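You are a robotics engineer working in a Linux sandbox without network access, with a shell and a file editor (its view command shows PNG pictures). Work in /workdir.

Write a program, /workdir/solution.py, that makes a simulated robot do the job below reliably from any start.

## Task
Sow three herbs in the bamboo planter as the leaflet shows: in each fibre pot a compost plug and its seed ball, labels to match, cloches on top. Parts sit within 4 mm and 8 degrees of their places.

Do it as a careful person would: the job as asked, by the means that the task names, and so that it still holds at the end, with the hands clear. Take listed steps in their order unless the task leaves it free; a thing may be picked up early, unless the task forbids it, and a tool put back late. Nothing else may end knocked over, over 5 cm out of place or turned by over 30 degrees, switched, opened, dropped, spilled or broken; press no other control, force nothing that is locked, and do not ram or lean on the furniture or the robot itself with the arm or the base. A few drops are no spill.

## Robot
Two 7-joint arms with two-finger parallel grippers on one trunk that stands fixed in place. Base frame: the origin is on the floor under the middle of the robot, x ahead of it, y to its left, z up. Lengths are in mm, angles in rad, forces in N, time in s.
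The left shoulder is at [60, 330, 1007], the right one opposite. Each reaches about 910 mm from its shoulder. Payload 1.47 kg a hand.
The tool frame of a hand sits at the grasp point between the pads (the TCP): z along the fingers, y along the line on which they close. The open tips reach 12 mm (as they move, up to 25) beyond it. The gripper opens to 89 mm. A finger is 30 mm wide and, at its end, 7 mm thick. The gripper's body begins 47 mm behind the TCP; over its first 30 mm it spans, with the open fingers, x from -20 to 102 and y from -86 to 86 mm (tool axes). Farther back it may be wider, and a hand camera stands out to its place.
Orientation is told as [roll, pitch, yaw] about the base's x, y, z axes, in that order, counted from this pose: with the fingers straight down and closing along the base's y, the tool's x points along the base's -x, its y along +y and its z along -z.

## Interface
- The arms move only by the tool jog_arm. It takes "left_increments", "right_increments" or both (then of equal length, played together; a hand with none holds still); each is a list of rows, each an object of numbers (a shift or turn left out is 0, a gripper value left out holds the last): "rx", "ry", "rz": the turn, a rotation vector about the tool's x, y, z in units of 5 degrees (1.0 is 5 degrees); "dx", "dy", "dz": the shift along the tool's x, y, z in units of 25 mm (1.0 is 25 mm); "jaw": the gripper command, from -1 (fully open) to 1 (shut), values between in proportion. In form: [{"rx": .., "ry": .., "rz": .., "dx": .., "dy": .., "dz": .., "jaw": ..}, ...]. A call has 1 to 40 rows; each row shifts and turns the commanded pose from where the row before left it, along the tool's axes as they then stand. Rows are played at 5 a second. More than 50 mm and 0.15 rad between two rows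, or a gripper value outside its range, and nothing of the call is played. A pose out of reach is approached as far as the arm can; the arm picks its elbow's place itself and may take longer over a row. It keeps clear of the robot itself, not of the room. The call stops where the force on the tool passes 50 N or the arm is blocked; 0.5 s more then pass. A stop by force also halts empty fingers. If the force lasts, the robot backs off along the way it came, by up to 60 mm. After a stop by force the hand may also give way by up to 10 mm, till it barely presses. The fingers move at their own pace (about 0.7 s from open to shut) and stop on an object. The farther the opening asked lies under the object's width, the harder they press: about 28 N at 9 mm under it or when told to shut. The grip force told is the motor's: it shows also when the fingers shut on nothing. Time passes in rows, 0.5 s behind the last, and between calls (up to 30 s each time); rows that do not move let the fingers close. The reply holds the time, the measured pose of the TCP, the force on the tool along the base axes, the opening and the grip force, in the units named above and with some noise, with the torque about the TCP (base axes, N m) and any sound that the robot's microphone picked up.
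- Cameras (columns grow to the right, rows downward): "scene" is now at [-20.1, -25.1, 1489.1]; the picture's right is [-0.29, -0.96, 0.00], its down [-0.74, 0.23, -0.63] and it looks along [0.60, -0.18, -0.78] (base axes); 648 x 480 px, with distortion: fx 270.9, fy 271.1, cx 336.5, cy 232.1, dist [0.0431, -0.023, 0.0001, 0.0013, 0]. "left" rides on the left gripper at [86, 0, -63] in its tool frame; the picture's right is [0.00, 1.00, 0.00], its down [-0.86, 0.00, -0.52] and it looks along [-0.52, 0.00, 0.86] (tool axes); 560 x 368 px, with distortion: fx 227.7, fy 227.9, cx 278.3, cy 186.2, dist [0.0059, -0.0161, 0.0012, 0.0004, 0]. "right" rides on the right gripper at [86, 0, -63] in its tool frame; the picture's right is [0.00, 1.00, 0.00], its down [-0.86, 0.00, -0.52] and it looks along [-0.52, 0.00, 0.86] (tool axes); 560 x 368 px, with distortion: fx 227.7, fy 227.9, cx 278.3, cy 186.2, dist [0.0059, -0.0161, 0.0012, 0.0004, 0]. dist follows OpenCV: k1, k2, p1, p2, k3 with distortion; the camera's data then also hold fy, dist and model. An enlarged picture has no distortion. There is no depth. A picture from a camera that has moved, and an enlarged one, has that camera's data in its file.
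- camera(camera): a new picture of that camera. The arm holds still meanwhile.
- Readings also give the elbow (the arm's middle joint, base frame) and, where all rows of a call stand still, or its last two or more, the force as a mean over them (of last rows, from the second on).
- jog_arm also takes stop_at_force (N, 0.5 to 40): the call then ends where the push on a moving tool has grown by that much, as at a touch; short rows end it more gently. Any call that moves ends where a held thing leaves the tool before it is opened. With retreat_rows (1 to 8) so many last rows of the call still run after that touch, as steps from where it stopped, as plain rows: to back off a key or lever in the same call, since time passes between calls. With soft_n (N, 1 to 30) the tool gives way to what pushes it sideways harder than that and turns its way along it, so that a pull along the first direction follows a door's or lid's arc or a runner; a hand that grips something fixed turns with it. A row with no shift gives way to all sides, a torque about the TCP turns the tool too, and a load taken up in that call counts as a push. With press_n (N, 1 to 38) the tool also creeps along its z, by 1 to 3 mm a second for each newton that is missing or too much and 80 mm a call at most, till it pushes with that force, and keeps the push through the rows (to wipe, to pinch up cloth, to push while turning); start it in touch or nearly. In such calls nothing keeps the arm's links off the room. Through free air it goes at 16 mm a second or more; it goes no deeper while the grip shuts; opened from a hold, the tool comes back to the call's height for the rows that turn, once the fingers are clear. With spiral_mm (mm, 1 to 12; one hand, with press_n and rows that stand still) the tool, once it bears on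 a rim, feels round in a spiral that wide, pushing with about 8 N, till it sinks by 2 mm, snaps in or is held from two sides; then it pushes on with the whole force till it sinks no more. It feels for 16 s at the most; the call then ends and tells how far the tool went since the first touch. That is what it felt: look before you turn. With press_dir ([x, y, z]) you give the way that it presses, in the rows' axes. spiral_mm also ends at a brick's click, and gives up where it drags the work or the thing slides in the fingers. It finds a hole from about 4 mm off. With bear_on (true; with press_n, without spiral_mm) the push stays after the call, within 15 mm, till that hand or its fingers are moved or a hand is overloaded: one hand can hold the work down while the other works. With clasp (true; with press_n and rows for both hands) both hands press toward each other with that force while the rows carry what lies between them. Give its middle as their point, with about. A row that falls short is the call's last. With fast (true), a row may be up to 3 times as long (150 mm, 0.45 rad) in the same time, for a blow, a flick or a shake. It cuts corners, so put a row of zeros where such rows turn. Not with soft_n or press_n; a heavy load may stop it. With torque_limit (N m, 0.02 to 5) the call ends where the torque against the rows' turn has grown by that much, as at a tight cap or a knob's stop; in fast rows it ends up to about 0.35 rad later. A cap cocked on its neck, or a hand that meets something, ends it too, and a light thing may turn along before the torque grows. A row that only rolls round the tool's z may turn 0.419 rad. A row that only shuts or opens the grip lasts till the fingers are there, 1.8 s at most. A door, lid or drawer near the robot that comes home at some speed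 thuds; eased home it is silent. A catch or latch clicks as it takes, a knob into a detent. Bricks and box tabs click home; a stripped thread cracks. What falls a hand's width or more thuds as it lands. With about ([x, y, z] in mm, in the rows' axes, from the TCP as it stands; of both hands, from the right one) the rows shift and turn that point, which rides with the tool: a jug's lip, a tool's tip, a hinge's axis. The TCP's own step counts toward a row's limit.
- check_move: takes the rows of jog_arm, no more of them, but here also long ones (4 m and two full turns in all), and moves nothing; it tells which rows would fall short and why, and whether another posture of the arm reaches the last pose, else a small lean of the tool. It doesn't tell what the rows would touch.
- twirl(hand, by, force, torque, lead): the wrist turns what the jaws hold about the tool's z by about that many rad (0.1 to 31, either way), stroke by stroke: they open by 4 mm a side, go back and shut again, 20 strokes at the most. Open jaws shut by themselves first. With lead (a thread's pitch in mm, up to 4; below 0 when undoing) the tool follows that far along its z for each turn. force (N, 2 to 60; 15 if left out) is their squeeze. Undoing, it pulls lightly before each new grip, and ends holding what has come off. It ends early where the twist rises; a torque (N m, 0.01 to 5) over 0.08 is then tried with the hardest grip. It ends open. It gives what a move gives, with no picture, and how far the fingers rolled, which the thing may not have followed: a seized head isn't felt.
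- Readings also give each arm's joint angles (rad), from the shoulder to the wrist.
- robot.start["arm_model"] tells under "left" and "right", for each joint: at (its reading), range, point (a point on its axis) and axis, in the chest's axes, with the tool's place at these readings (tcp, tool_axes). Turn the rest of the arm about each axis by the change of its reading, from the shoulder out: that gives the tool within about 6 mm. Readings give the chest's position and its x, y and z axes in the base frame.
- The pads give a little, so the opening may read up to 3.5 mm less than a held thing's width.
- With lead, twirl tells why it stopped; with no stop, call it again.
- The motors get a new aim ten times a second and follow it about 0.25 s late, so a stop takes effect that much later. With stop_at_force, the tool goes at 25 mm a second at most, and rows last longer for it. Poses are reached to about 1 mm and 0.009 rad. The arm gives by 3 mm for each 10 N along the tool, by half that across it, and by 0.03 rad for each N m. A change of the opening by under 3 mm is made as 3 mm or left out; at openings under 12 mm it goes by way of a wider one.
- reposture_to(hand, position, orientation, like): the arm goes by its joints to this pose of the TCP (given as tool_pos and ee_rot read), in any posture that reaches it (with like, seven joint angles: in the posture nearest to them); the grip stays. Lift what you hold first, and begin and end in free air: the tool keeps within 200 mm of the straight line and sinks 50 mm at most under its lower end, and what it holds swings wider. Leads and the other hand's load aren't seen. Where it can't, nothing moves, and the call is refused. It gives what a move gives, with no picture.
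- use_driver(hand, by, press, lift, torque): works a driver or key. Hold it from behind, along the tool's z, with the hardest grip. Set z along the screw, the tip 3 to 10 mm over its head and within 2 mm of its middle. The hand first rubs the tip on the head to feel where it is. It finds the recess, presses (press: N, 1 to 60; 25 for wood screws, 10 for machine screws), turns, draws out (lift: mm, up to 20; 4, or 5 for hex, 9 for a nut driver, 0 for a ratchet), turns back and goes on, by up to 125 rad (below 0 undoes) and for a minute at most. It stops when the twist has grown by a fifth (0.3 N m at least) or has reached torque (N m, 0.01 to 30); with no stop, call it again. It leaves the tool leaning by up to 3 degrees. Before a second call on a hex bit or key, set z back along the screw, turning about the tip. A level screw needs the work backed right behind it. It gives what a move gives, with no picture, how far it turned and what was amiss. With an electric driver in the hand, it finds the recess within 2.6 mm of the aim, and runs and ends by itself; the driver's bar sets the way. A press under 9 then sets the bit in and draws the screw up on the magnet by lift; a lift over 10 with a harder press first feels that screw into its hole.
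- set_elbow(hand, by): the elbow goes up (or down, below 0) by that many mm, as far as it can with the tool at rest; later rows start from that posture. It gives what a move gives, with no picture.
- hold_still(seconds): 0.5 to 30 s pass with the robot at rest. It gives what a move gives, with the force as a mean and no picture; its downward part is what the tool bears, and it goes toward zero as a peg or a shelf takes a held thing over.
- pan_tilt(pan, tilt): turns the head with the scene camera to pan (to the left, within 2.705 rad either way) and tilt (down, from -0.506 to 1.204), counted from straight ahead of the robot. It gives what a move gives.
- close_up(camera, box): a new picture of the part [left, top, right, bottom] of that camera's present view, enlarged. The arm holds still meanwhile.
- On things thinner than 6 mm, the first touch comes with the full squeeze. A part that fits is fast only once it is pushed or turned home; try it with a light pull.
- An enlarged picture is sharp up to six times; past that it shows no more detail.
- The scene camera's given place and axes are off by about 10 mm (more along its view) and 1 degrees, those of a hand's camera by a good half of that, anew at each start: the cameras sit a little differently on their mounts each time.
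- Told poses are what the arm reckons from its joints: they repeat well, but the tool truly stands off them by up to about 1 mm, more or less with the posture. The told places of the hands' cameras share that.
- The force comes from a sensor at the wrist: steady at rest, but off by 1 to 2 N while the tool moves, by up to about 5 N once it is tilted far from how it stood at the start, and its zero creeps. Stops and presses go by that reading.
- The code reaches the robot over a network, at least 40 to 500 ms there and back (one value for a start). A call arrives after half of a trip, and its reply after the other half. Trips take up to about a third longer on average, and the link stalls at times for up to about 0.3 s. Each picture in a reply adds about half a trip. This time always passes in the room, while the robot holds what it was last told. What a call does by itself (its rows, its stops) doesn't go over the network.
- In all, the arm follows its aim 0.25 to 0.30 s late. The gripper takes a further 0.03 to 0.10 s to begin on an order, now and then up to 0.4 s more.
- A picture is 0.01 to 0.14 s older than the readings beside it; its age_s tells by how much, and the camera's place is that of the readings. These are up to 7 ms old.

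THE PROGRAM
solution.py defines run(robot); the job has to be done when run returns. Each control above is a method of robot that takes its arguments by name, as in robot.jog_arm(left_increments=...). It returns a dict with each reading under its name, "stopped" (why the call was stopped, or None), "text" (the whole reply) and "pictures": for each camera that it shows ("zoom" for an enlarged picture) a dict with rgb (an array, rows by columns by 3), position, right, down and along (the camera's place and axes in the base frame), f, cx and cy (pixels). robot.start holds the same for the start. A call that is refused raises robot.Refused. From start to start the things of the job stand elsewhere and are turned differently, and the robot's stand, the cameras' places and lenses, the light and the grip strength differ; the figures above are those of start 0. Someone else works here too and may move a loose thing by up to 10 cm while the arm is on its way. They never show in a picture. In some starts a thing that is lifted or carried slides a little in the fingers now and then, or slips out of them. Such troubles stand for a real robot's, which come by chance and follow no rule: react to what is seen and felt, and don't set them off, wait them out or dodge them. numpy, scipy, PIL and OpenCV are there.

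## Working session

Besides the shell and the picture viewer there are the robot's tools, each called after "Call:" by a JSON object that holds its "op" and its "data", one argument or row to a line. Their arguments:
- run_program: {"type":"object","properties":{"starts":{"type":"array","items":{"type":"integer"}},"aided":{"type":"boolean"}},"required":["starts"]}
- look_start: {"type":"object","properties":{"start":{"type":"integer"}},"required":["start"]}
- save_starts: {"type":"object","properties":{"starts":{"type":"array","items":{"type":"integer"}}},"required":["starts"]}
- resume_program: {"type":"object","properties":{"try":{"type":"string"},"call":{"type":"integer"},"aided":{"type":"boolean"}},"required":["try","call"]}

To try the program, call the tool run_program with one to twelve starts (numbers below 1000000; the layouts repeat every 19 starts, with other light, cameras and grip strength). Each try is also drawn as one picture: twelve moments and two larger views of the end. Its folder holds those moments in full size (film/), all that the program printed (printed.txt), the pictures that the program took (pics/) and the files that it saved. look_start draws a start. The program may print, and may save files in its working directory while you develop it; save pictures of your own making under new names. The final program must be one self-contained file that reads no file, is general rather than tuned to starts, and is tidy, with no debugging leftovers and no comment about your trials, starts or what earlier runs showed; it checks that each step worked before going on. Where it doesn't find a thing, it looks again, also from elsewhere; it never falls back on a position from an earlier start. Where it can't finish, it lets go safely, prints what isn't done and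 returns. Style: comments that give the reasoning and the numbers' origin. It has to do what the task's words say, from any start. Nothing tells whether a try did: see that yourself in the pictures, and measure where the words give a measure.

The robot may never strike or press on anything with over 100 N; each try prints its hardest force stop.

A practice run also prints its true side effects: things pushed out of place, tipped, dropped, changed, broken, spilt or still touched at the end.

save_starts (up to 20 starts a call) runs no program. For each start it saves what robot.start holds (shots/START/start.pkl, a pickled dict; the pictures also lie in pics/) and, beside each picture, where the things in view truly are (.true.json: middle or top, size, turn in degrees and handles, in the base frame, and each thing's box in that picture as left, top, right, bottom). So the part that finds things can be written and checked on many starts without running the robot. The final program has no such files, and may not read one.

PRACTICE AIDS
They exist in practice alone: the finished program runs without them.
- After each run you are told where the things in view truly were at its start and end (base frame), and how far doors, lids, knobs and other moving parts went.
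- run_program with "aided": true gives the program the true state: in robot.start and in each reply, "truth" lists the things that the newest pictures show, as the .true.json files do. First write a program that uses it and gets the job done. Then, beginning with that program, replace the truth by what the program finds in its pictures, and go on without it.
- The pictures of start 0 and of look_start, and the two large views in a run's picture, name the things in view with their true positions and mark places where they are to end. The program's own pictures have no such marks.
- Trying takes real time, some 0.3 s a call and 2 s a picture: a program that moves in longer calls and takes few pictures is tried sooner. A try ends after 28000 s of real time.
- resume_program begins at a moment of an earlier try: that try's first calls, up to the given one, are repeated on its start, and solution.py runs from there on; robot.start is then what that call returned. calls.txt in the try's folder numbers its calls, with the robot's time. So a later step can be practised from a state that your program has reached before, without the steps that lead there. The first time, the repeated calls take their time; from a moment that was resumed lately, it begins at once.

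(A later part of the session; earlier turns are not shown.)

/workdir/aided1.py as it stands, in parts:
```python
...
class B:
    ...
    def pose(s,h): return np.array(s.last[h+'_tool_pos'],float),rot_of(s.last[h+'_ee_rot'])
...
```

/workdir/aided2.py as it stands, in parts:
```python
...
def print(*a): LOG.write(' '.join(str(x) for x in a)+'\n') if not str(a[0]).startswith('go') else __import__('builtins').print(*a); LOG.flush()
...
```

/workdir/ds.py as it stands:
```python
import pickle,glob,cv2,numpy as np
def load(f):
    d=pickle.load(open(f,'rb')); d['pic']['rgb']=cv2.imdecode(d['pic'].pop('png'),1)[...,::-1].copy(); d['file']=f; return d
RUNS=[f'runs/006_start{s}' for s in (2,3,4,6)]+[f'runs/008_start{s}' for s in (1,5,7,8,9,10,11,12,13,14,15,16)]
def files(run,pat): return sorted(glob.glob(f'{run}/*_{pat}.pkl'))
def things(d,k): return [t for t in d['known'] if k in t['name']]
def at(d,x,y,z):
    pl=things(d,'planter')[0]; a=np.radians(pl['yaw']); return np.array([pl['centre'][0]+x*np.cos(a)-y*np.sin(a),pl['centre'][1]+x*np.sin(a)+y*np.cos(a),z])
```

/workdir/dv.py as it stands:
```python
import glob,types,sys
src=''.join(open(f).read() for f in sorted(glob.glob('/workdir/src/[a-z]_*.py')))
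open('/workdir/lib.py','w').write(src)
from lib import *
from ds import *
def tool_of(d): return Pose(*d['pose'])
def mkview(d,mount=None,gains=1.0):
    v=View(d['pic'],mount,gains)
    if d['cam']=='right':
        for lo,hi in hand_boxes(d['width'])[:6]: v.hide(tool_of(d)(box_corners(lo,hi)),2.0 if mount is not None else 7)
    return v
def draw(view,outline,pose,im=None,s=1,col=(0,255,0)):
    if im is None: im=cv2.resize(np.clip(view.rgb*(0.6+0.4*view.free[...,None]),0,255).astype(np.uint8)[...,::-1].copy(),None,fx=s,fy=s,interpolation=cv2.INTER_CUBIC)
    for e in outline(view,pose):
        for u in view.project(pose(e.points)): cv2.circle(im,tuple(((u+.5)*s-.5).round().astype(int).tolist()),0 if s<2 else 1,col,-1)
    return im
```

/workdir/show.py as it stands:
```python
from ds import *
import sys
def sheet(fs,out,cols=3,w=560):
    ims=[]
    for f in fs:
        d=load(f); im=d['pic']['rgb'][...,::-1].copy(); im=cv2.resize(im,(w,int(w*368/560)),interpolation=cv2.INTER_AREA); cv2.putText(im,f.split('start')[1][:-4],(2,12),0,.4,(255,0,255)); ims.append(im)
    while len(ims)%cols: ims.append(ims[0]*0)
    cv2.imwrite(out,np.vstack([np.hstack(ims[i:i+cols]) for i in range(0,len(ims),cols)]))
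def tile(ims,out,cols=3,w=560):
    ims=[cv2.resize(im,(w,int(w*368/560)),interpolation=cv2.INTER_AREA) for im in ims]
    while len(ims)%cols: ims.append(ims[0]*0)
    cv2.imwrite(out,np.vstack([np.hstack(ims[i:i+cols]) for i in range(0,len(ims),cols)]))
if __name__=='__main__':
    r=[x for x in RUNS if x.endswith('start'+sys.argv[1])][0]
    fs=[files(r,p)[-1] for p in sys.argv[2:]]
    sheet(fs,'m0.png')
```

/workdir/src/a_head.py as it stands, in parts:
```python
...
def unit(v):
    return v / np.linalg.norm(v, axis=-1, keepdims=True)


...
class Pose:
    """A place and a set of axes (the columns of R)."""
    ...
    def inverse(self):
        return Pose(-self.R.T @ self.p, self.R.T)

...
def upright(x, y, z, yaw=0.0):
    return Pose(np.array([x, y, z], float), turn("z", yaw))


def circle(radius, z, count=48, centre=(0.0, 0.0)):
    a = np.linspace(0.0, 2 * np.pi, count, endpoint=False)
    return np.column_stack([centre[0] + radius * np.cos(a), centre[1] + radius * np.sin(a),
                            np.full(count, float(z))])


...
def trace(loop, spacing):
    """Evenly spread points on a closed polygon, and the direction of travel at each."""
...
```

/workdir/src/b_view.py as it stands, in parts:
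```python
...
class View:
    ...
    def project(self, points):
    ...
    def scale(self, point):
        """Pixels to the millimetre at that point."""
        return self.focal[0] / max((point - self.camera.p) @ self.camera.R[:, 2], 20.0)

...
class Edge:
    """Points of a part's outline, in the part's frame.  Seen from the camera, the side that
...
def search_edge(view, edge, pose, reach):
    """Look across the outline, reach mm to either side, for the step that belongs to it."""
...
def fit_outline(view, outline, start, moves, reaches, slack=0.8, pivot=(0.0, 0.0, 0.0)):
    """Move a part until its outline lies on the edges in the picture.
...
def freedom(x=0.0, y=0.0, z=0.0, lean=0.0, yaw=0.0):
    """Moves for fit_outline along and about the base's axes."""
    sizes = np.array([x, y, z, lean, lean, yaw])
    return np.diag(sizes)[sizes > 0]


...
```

View /workdir/m0.png

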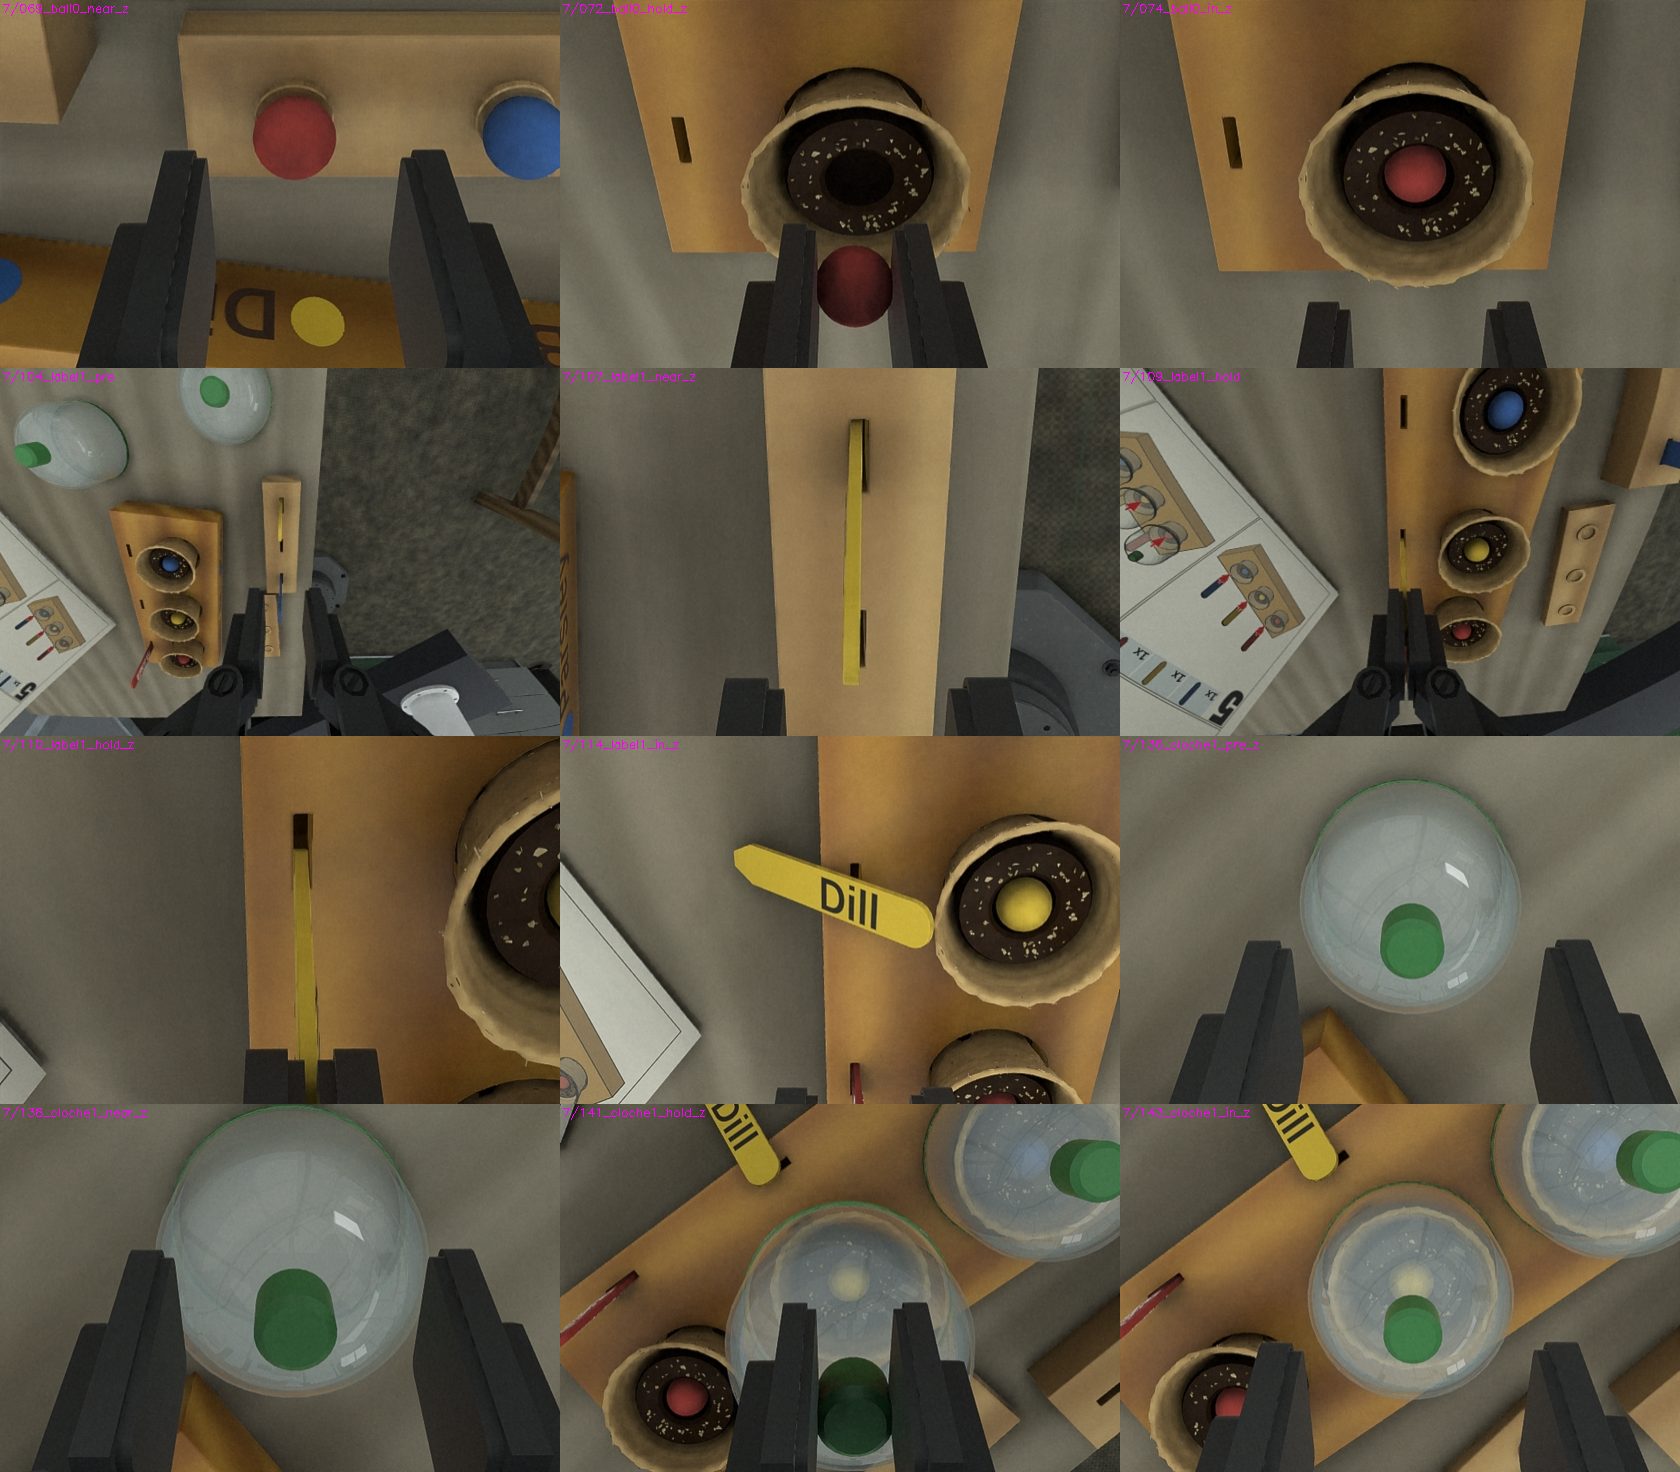

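```bash
cd /workdir && cat >> dv.py <<'E'
import pickle
CAL=pickle.load(open('/workdir/cal.pkl','rb'))
def calof(r):
    mp,mR,pp,yaw,g=CAL[r]; return Pose(mp,mR),upright(*pp,yaw),g
def get(r,pat,i=-1):
    fs=files(r,pat)
    if not fs: return None,None
    d=load(fs[i]); m,pl,g=calof(r)
    return d,(mkview(d,m,g) if d['cam']=='right' else mkview(d))
def true_pose(t): return upright(t['centre'][0],t['centre'][1],t['foot_top_z'][0],t['yaw'])
def central(d,v,key):
    ts=things(d,key); return min(ts,key=lambda t:np.linalg.norm(v.project(np.array(t['centre']))-v.size/2))
np.set_printoptions(precision=2,suppress=True,linewidth=200)
E
cat > t_shape.py <<'E'
from dv import *
from show import tile
r=RUNS[6]; ims=[]
def crop(v,P,half,s=None):
    u=v.project(P); h=half*v.scale(P); 
    M=np.array([[280/h,0,280-u[0]*280/h],[0,280/h,184-u[1]*280/h]]); 
    return cv2.warpAffine(np.clip(v.rgb*1.3,0,255).astype(np.uint8)[...,::-1],M,(560,368),flags=cv2.INTER_CUBIC),M
for pat,key,half in (('end_z','cloche',90),('survey_pl_z','cloche',90),('survey_pl_z','red basil',90),('label1_holdscene_z','yellow dill',90),('survey_z','pot',80),('survey_z','plug',80)):
    d,v=get(r,pat); t=central(d,v,key); im,M=crop(v,np.array(t['centre']),half); ims.append(im)
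tile(ims,'m0.png')
E
python t_shape.py
```

```text
(no output)
```

View /workdir/m0.png

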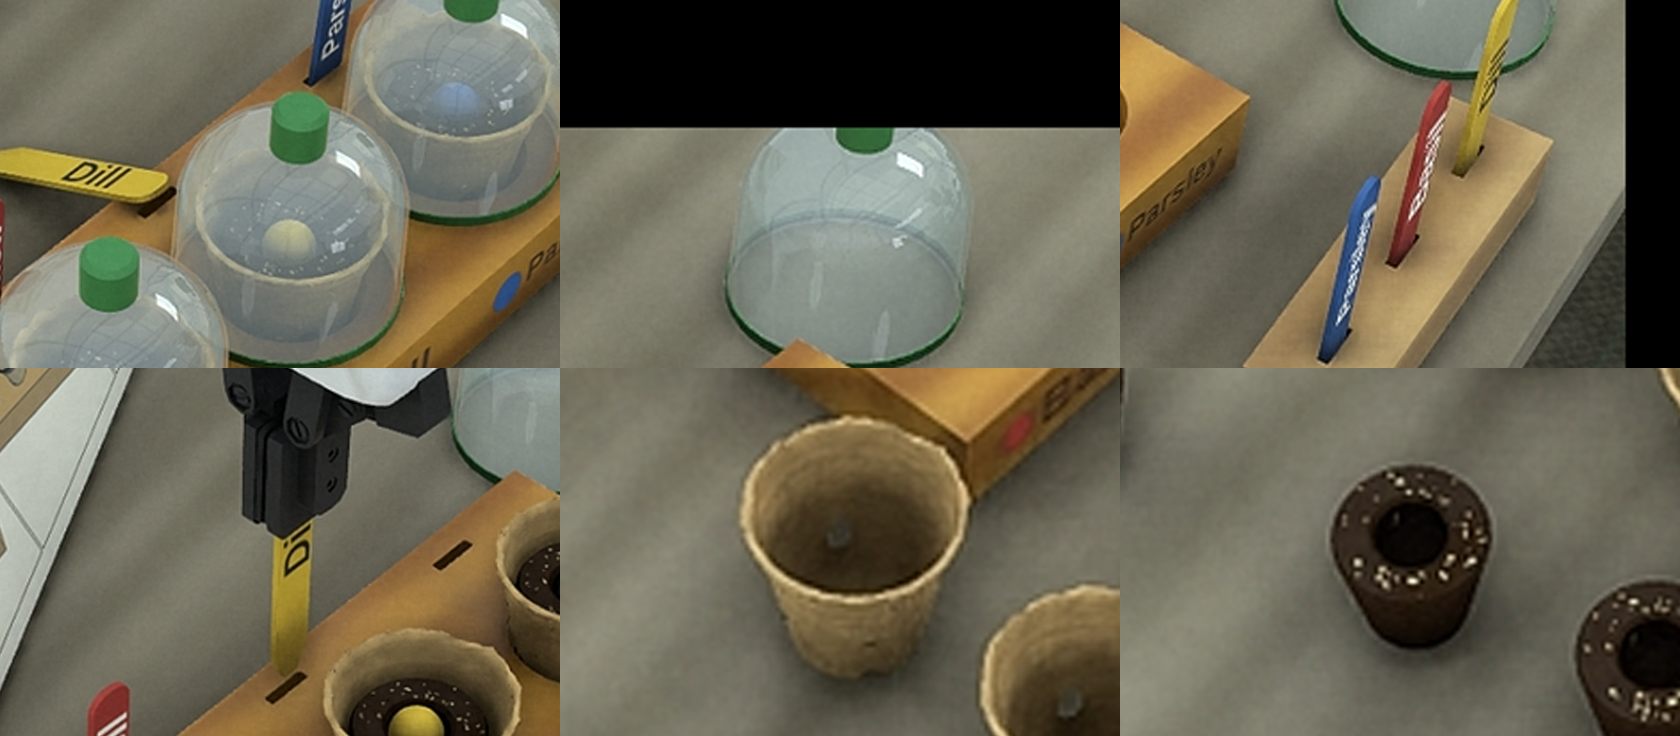

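```bash
cd /workdir && cat > t_shape.py <<'E'
from dv import *
from show import tile
import sys
def lathe(*rings): return np.vstack([circle(r,z) for r,z in rings])
def silhouette(view,pose,body,feature,contrast,spacing=2.0):
    hull=cv2.convexHull(view.project(pose(body)).astype(np.float32),clockwise=True,returnPoints=False).ravel()
    return Edge(*trace(body[hull],spacing),feature,contrast)
def pot(P):
    body=lathe((P[0],0),(P[1],P[2]),(P[1]-.5,P[3]))
    def o(view,pose):
        inner=circle(P[4],P[3],96)[::-1]; pts,ah=trace(inner,2.0)
        cam=pose.inverse()(view.camera.p); near=pts[:,:2]@unit(cam[:2])>0
        return [silhouette(view,pose,body,bright,0.12),Edge(pts[near],ah[near],bright,0.2)]
    return o
def plug(P):
    body=lathe((P[0],0),(P[1],P[2]),(P[3],43))
    def o(view,pose):
        return [silhouette(view,pose,body,dark,0.2),Edge(*trace(circle(P[4],P[5],96),1.5),dark,0.15)]
    return o
def ball(P,f):
    a=np.radians(np.arange(-80,81,16)); body=lathe(*zip(P[0]*np.cos(a),9+P[0]*np.sin(a)))
    return lambda view,pose:[silhouette(view,pose,body,f,0.08,1.)]
def cloche(P):
    knob=lathe((P[0],P[1]),(P[0],P[2]),(P[0]-1.2,80))
    a=np.radians(np.arange(0,80,10)); dome=lathe((P[3],0),*zip(P[4]*np.cos(a),P[5]+(P[6]-P[5])*np.sin(a)))
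    def o(view,pose):
        return [silhouette(view,pose,knob,green,0.06,1.),silhouette(view,pose,dome,blue,0.025,3.)]
    return o
def misses(v,o,pose,reach=1.5):
    out=[]
    for e in o(v,pose):
        f,n,g,s=search_edge(v,e,pose,reach); m=((v.project(pose(e.points))-f)*n).sum(1); out.append(np.where(g,np.minimum(np.abs(m),.8),.8)[s])
    return np.concatenate(out)
if __name__=='__main__':
  kind=sys.argv[1]
  P={'pot':[20,31,56,58,28.],'plug':[16.5,22.5,41,21,10,41.],'cloche':[9,64,79,38.5,37.5,35,65.]}[kind]
  P=np.array(eval(sys.argv[2]),float) if len(sys.argv)>2 else np.array(P,float)
  mk=globals()[kind]; data=[]
  for r in RUNS[4:10]:
    for pat in (f'{kind}1_near_z',f'{kind}2_pre_z'):
        d,v=get(r,pat); 
        if d: data.append((v,true_pose(central(d,v,kind))))
    d,v=get(r,'survey_pl_z' if kind=='cloche' else 'pot0_pre')
    if kind!='cloche': data.append((v,true_pose(things(d,kind)[1])))
    else:
        d,v=get(r,'end_z'); data.append((v,true_pose(central(d,v,kind))))
  for it in range(5):
    poses=[fit_outline(v,mk(P),p,freedom(5,5,0.5) if v.focal[0]<1300 or v.camera.p[2]<1300 else freedom(20,20,0.5),(20,12,6,3,1.5,1) if v.camera.p[2]>1300 else (4,2,1)) for v,p in data]
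    cost=lambda P:np.mean([misses(v,mk(P),f.pose).mean() for (v,_),f in zip(data,poses) if f.seen>.3])
    c=cost(P); print(P,c,np.array([f.match for f in poses]))
    for i in range(len(P)):
        for st in (.6,-.6,.2,-.2):
            while True:
                Q=P.copy(); Q[i]+=st; q=cost(Q)
                if q<c-1e-4: P,c=Q,q
                else: break
  print(P.round(1).tolist()); print(np.array([f.pose.p-p.p for (v,p),f in zip(data,poses)]).T)
  tile([draw(v,mk(P),f.pose,s=2) for (v,_),f in list(zip(data,poses))[:6]],'m0.png',3,660)
E
time python t_shape.py pot
```

```text
[20. 31. 56. 58. 28.] 0.5928733934588685 [0.4  0.55 0.   0.45 0.44 0.   0.46 0.53 0.   0.44 0.59 0.   0.46 0.5  0.   0.37 0.45 0.  ]
[20.  31.6 57.2 58.  30. ] 0.44075425850348743 [0.73 0.83 0.   0.67 0.78 0.   0.69 0.82 0.   0.64 0.76 0.   0.72 0.86 0.   0.65 0.73 0.  ]
[19.8 31.8 57.2 58.  30. ] 0.41519505933964246 [0.78 0.88 0.   0.73 0.81 0.   0.72 0.87 0.   0.62 0.7  0.   0.74 0.87 0.   0.69 0.8  0.  ]
[19.8 31.8 57.2 58.  30. ] 0.41519505933964246 [0.78 0.88 0.   0.73 0.81 0.   0.72 0.87 0.   0.62 0.7  0.   0.74 0.87 0.   0.69 0.8  0.  ]
[19.8 31.8 57.2 58.  30. ] 0.41519505933964246 [0.78 0.88 0.   0.73 0.81 0.   0.72 0.87 0.   0.62 0.7  0.   0.74 0.87 0.   0.69 0.8  0.  ]
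[19.8, 31.8, 57.2, 58.0, 30.0]
[[-2.85 -2.18  0.   -1.44 -1.2   0.   -0.85 -0.66  0.   -0.48 -0.32  0.   -1.26 -0.97  0.   -2.29 -1.49  0.  ]
 [ 1.1   0.45  0.    0.33  0.02  0.    0.77  0.67  0.    0.51 -0.26  0.    0.12  1.02  0.    1.1   0.12  0.  ]
 [ 0.12  0.05  0.    0.11  0.02  0.   -0.   -0.02  0.   -0.09 -0.08  0.    0.09  0.01  0.    0.16 -0.    0.  ]]
real	0m4.164s
user	0m4.275s
sys	0m0.080s
```

View /workdir/m0.png

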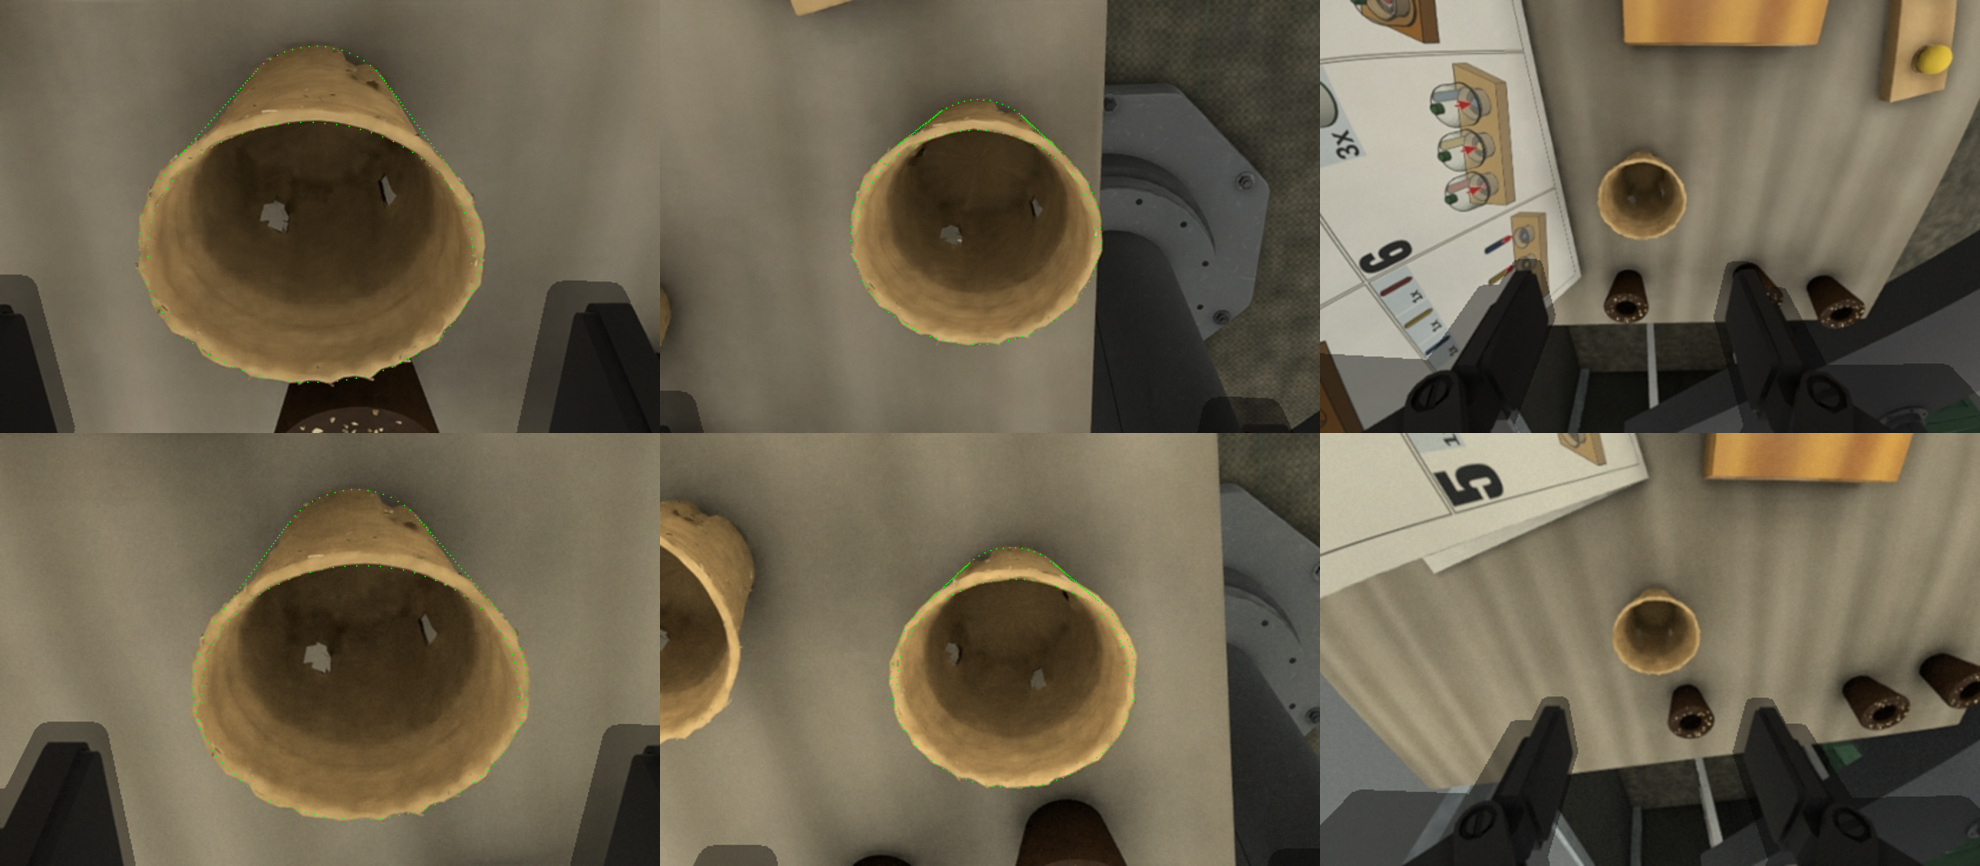

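```bash
cd /workdir && python - <<'E'
import re
s=open('t_shape.py').read()
a=s.index('def silhouette'); b=s.index('def plug')
s=s[:a]+'''def silhouette(view,pose,body,feature,contrast,spacing=2.0,behind=None):
    hull=cv2.convexHull(view.project(pose(body)).astype(np.float32),clockwise=True,returnPoints=False).ravel()
    p,a=trace(body[hull],spacing)
    if behind is not None:
        cover=cv2.convexHull(view.project(pose(behind)).astype(np.float32))
        k=np.array([cv2.pointPolygonTest(cover,tuple(u),False)<0 for u in view.project(pose(p))]); p,a=p[k],a[k]
    return Edge(p,a,feature,contrast)
def pot(P):
    wall=lathe((P[0],0),(P[5],55)); rim=lathe((P[1],P[2]),(P[1]-.5,P[3]))
    def o(view,pose):
        inner=circle(P[4],P[3],96)[::-1]; pts,ah=trace(inner,2.0)
        cam=pose.inverse()(view.camera.p); near=pts[:,:2]@unit(cam[:2])>0
        return [e for e in [silhouette(view,pose,rim,bright,0.12,behind=wall),silhouette(view,pose,wall,bright,0.1,behind=rim),Edge(pts[near],ah[near],bright,0.2)] if len(e.points)]
    return o
'''+s[b:]
s=s.replace("[20,31,56,58,28.]","[20,31.6,57,58,30.,29]").replace("""    d,v=get(r,'survey_pl_z' if kind=='cloche' else 'pot0_pre')
    if kind!='cloche': data.append((v,true_pose(things(d,kind)[1])))
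    else:
""","""    d,v=get(r,'pot1_pre' if kind=='pot' else 'plug1_pre')
    if kind!='cloche': data.append((v,true_pose(things(d,kind)[2])))
    else:
""")
open('t_shape.py','w').write(s)
E
python t_shape.py pot | tail -5; cp m0.png m1.png; python t_shape.py plug | tail -5; cp m0.png m2.png;  python t_shape.py cloche | tail -5; python -c "
import cv2,numpy as np
cv2.imwrite('m0.png',np.vstack([cv2.imread(f)[:433] for f in ('m1.png','m2.png','m0.png')]))"
```

```text
[20.  32.  56.2 57.8 29.8 29. ] 0.35997227436496737 [0.86 0.85 0.88 0.79 0.89 0.83 0.8  0.86 0.81 0.71 0.71 0.86 0.85 0.89 0.76 0.78 0.87 0.83]
[20.0, 32.0, 56.2, 57.8, 29.8, 29.0]
[[-2.85 -2.21 -0.55 -1.41 -1.25  0.56 -0.94 -0.63  1.05 -0.47 -0.46 -0.27 -1.4  -1.04  1.83 -2.34 -1.55 -0.47]
 [ 0.98  0.51  1.82  0.26 -0.12  2.76  0.73  0.52  0.92  0.38 -0.27  0.82  0.08  0.96  1.83  0.86  0.04  2.55]
 [ 0.12 -0.01  0.03  0.09  0.04  0.09 -0.02 -0.01  0.07 -0.11 -0.1  -0.07  0.05  0.01 -0.01  0.15 -0.01  0.08]]
[15.1 22.5 40.8 21.  10.4 41. ] 0.1848539669963758 [1.   1.   0.95 0.99 0.97 0.95 1.   1.   0.97 1.   0.98 0.88 1.   0.99 0.95 1.   0.99 0.9 ]
[15.1, 22.5, 40.8, 21.0, 10.4, 41.0]
[[-1.75 -1.87 -1.9  -1.8  -1.14 -0.17 -0.74 -0.37  0.66  0.72  0.26  0.52 -0.59 -0.4   0.82 -1.4  -0.58 -0.58]
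 [-0.44 -0.42  2.38 -0.23 -0.02  1.42  0.6   0.05  0.35 -0.69 -0.61 -1.3   0.31  0.19  0.9   0.66  0.03  2.74]
 [ 0.36  0.19 -0.03  0.32  0.14 -0.1   0.26  0.11 -0.09 -0.25 -0.19 -0.07  0.36  0.19 -0.04  0.37  0.08 -0.04]]
[ 8.8 65.6 79.6 39.1 37.7 31.6 65.8] 0.2990632622391238 [0.94 0.96 0.6  0.95 0.94 0.58 0.92 0.92 0.53 0.97 0.98 0.49 0.95 0.92 0.62 0.9  0.9  0.64]
[8.8, 65.6, 79.6, 39.1, 37.7, 31.6, 65.8]
[[ -0.99  -1.59  14.75  -1.08  -0.43   0.35  -0.1    0.19  -5.56   1.31   1.55  -2.53  -0.81  -0.09  24.48  -1.19  -0.73  10.33]
 [ -0.31   0.6    9.57  -0.31  -0.43  -6.    -0.42  -0.32  -2.25   1.38   0.96 -17.77  -0.51  -0.39   4.43   0.47   0.22   2.38]
 [ -0.05  -0.01   0.01  -0.04  -0.03   0.02   0.04   0.01  -0.    -0.09  -0.14  -0.01   0.01   0.01   0.05  -0.     0.01   0.  ]]
```

View /workdir/m0.png

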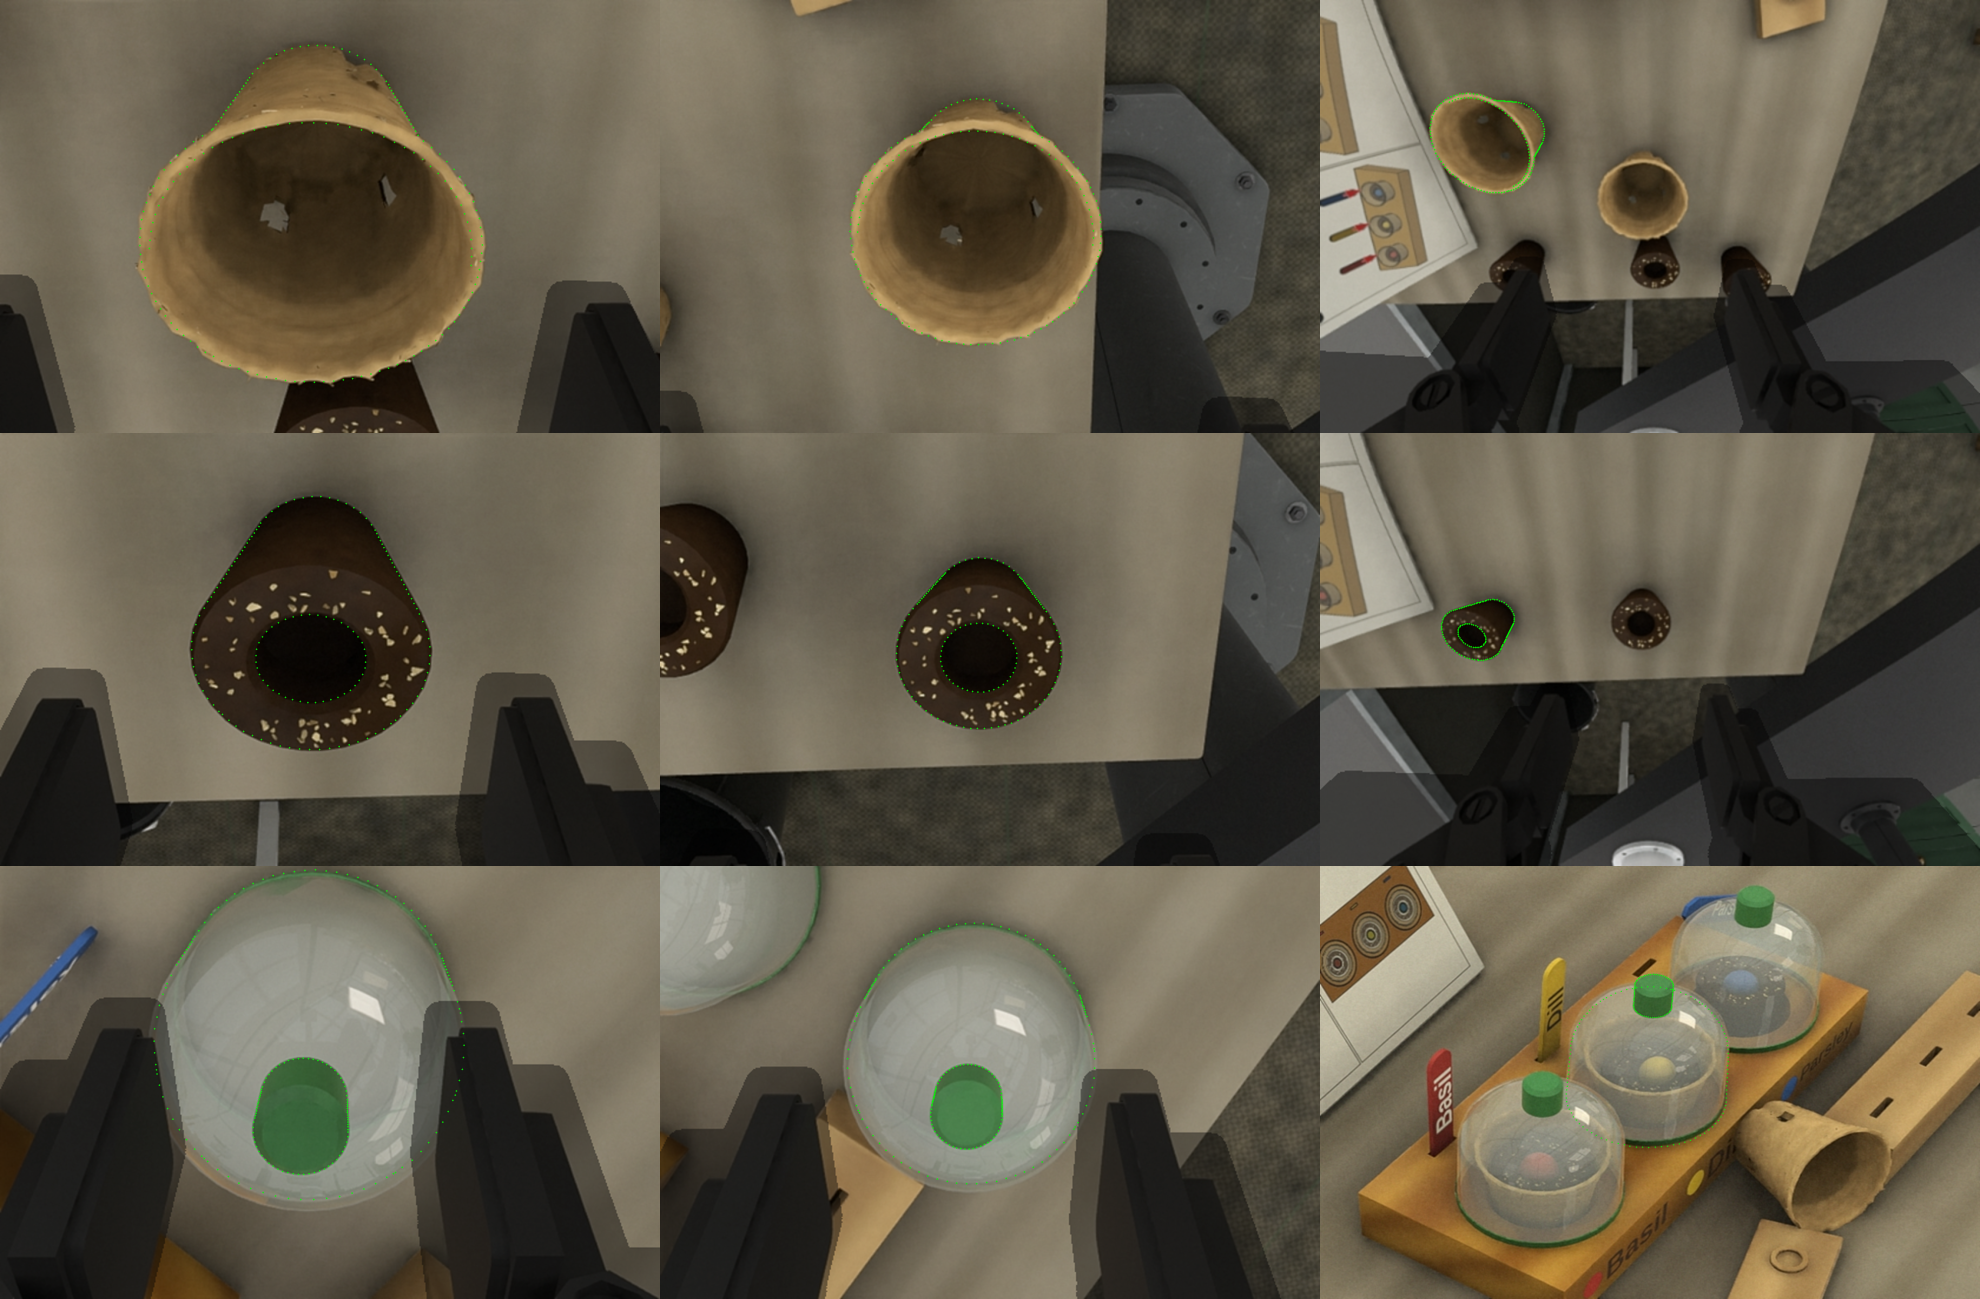

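```bash
cd /workdir && cat > t_lab.py <<'E'
from t_shape import *
def label_body(P,z0):
    a=np.radians(np.arange(0,181,22.5)); w=P[0]
    prof=[(w*np.cos(t),93-P[1]+P[1]*np.sin(t)) for t in a]
    prof+=[(-w,z0),(w,z0)] if z0>P[3] else [(-w,P[3]),(-P[2],0),(P[2],0),(w,P[3])]
    return np.array([[x,y,z] for x,z in prof for y in (-P[4],P[4])])
ims=[]
def crop(v,P,half,o,pose):
    u=v.project(P); h=half*v.scale(P); 
    M=np.array([[280/h,0,280-u[0]*280/h],[0,280/h,184-u[1]*280/h]]); 
    im=cv2.warpAffine(np.clip(v.rgb*1.3,0,255).astype(np.uint8)[...,::-1],M,(560,368),flags=cv2.INTER_CUBIC)
    for e in o(v,pose):
        for q in v.project(pose(e.points)): cv2.circle(im,tuple((M@[*q,1]).round().astype(int).tolist()),1,(0,255,0),-1)
    return im
P=[8,8,2.5,9,1.1]
for r in RUNS[5:8]:
  for pat,key,z0 in (('pot2_hold','blue parsley',26),('ball0_pre','red basil',26),('label0_holdscene_z','red basil',0)):
    d,v=get(r,pat); t=central(d,v,key); f=COLOURS[key.split()[0]]
    o=lambda v,pose:[silhouette(v,pose,label_body(P,z0),f,0.06,2.)]
    p=true_pose(t); g=fit_outline(v,o,p,freedom(5,5,0.5,3,5) if z0 else freedom(20,20,20,3,5),(4,2,1) if z0 else (25,15,10,6,3,2,1),pivot=(0,0,26))
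    print(r,pat,g.match,g.pose.p-p.p,g.pose.tilt,g.pose.yaw-p.yaw)
    ims.append(crop(v,g.pose([0,0,55 if z0 else 30]),65,o,g.pose))
tile(ims,'m0.png')
E
python t_lab.py; python - <<'E'
import sys; sys.path.insert(0,'/workdir')
from show import *
sheet([files(r,'survey_z')[0] for r in RUNS[:12]],'m1.png',4,460)
E
```

```text
runs/008_start5 pot2_hold 0.8243243243243243 [ 1.43 -0.94 -0.01] 0.22484542194731863 0.41939721214814085
runs/008_start5 ball0_pre 0.8024691358024691 [-1.49 -2.23  0.04] 1.9786364809526367 -2.613129003791123
runs/008_start5 label0_holdscene_z 0.7087378640776699 [-1.35 -3.62  0.4 ] 0.18490310723124312 -0.3961835229253765
runs/008_start7 pot2_hold 0.7530864197530864 [ 1.41 -0.36  0.03] 1.3264359370131573 -0.7946812985997269
runs/008_start7 ball0_pre 0.691358024691358 [-0.37 -2.12  0.02] 2.003269220470558 0.24154346320665354
runs/008_start7 label0_holdscene_z 0.6699029126213593 [-5.02 -3.93 -3.76] 0.16977497218803422 0.16068902696128617
runs/008_start8 pot2_hold 0.8714285714285714 [ 2.6   0.1  -0.03] 0.6816760743424697 1.9536712999408863
runs/008_start8 ball0_pre 0.654320987654321 [-1.04 -1.6   0.  ] 1.8920962646786819 1.369343981875069
runs/008_start8 label0_holdscene_z 0.6407766990291263 [ -1.51 -18.09   2.66] 0.3265695289674458 -0.407956942357643
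```

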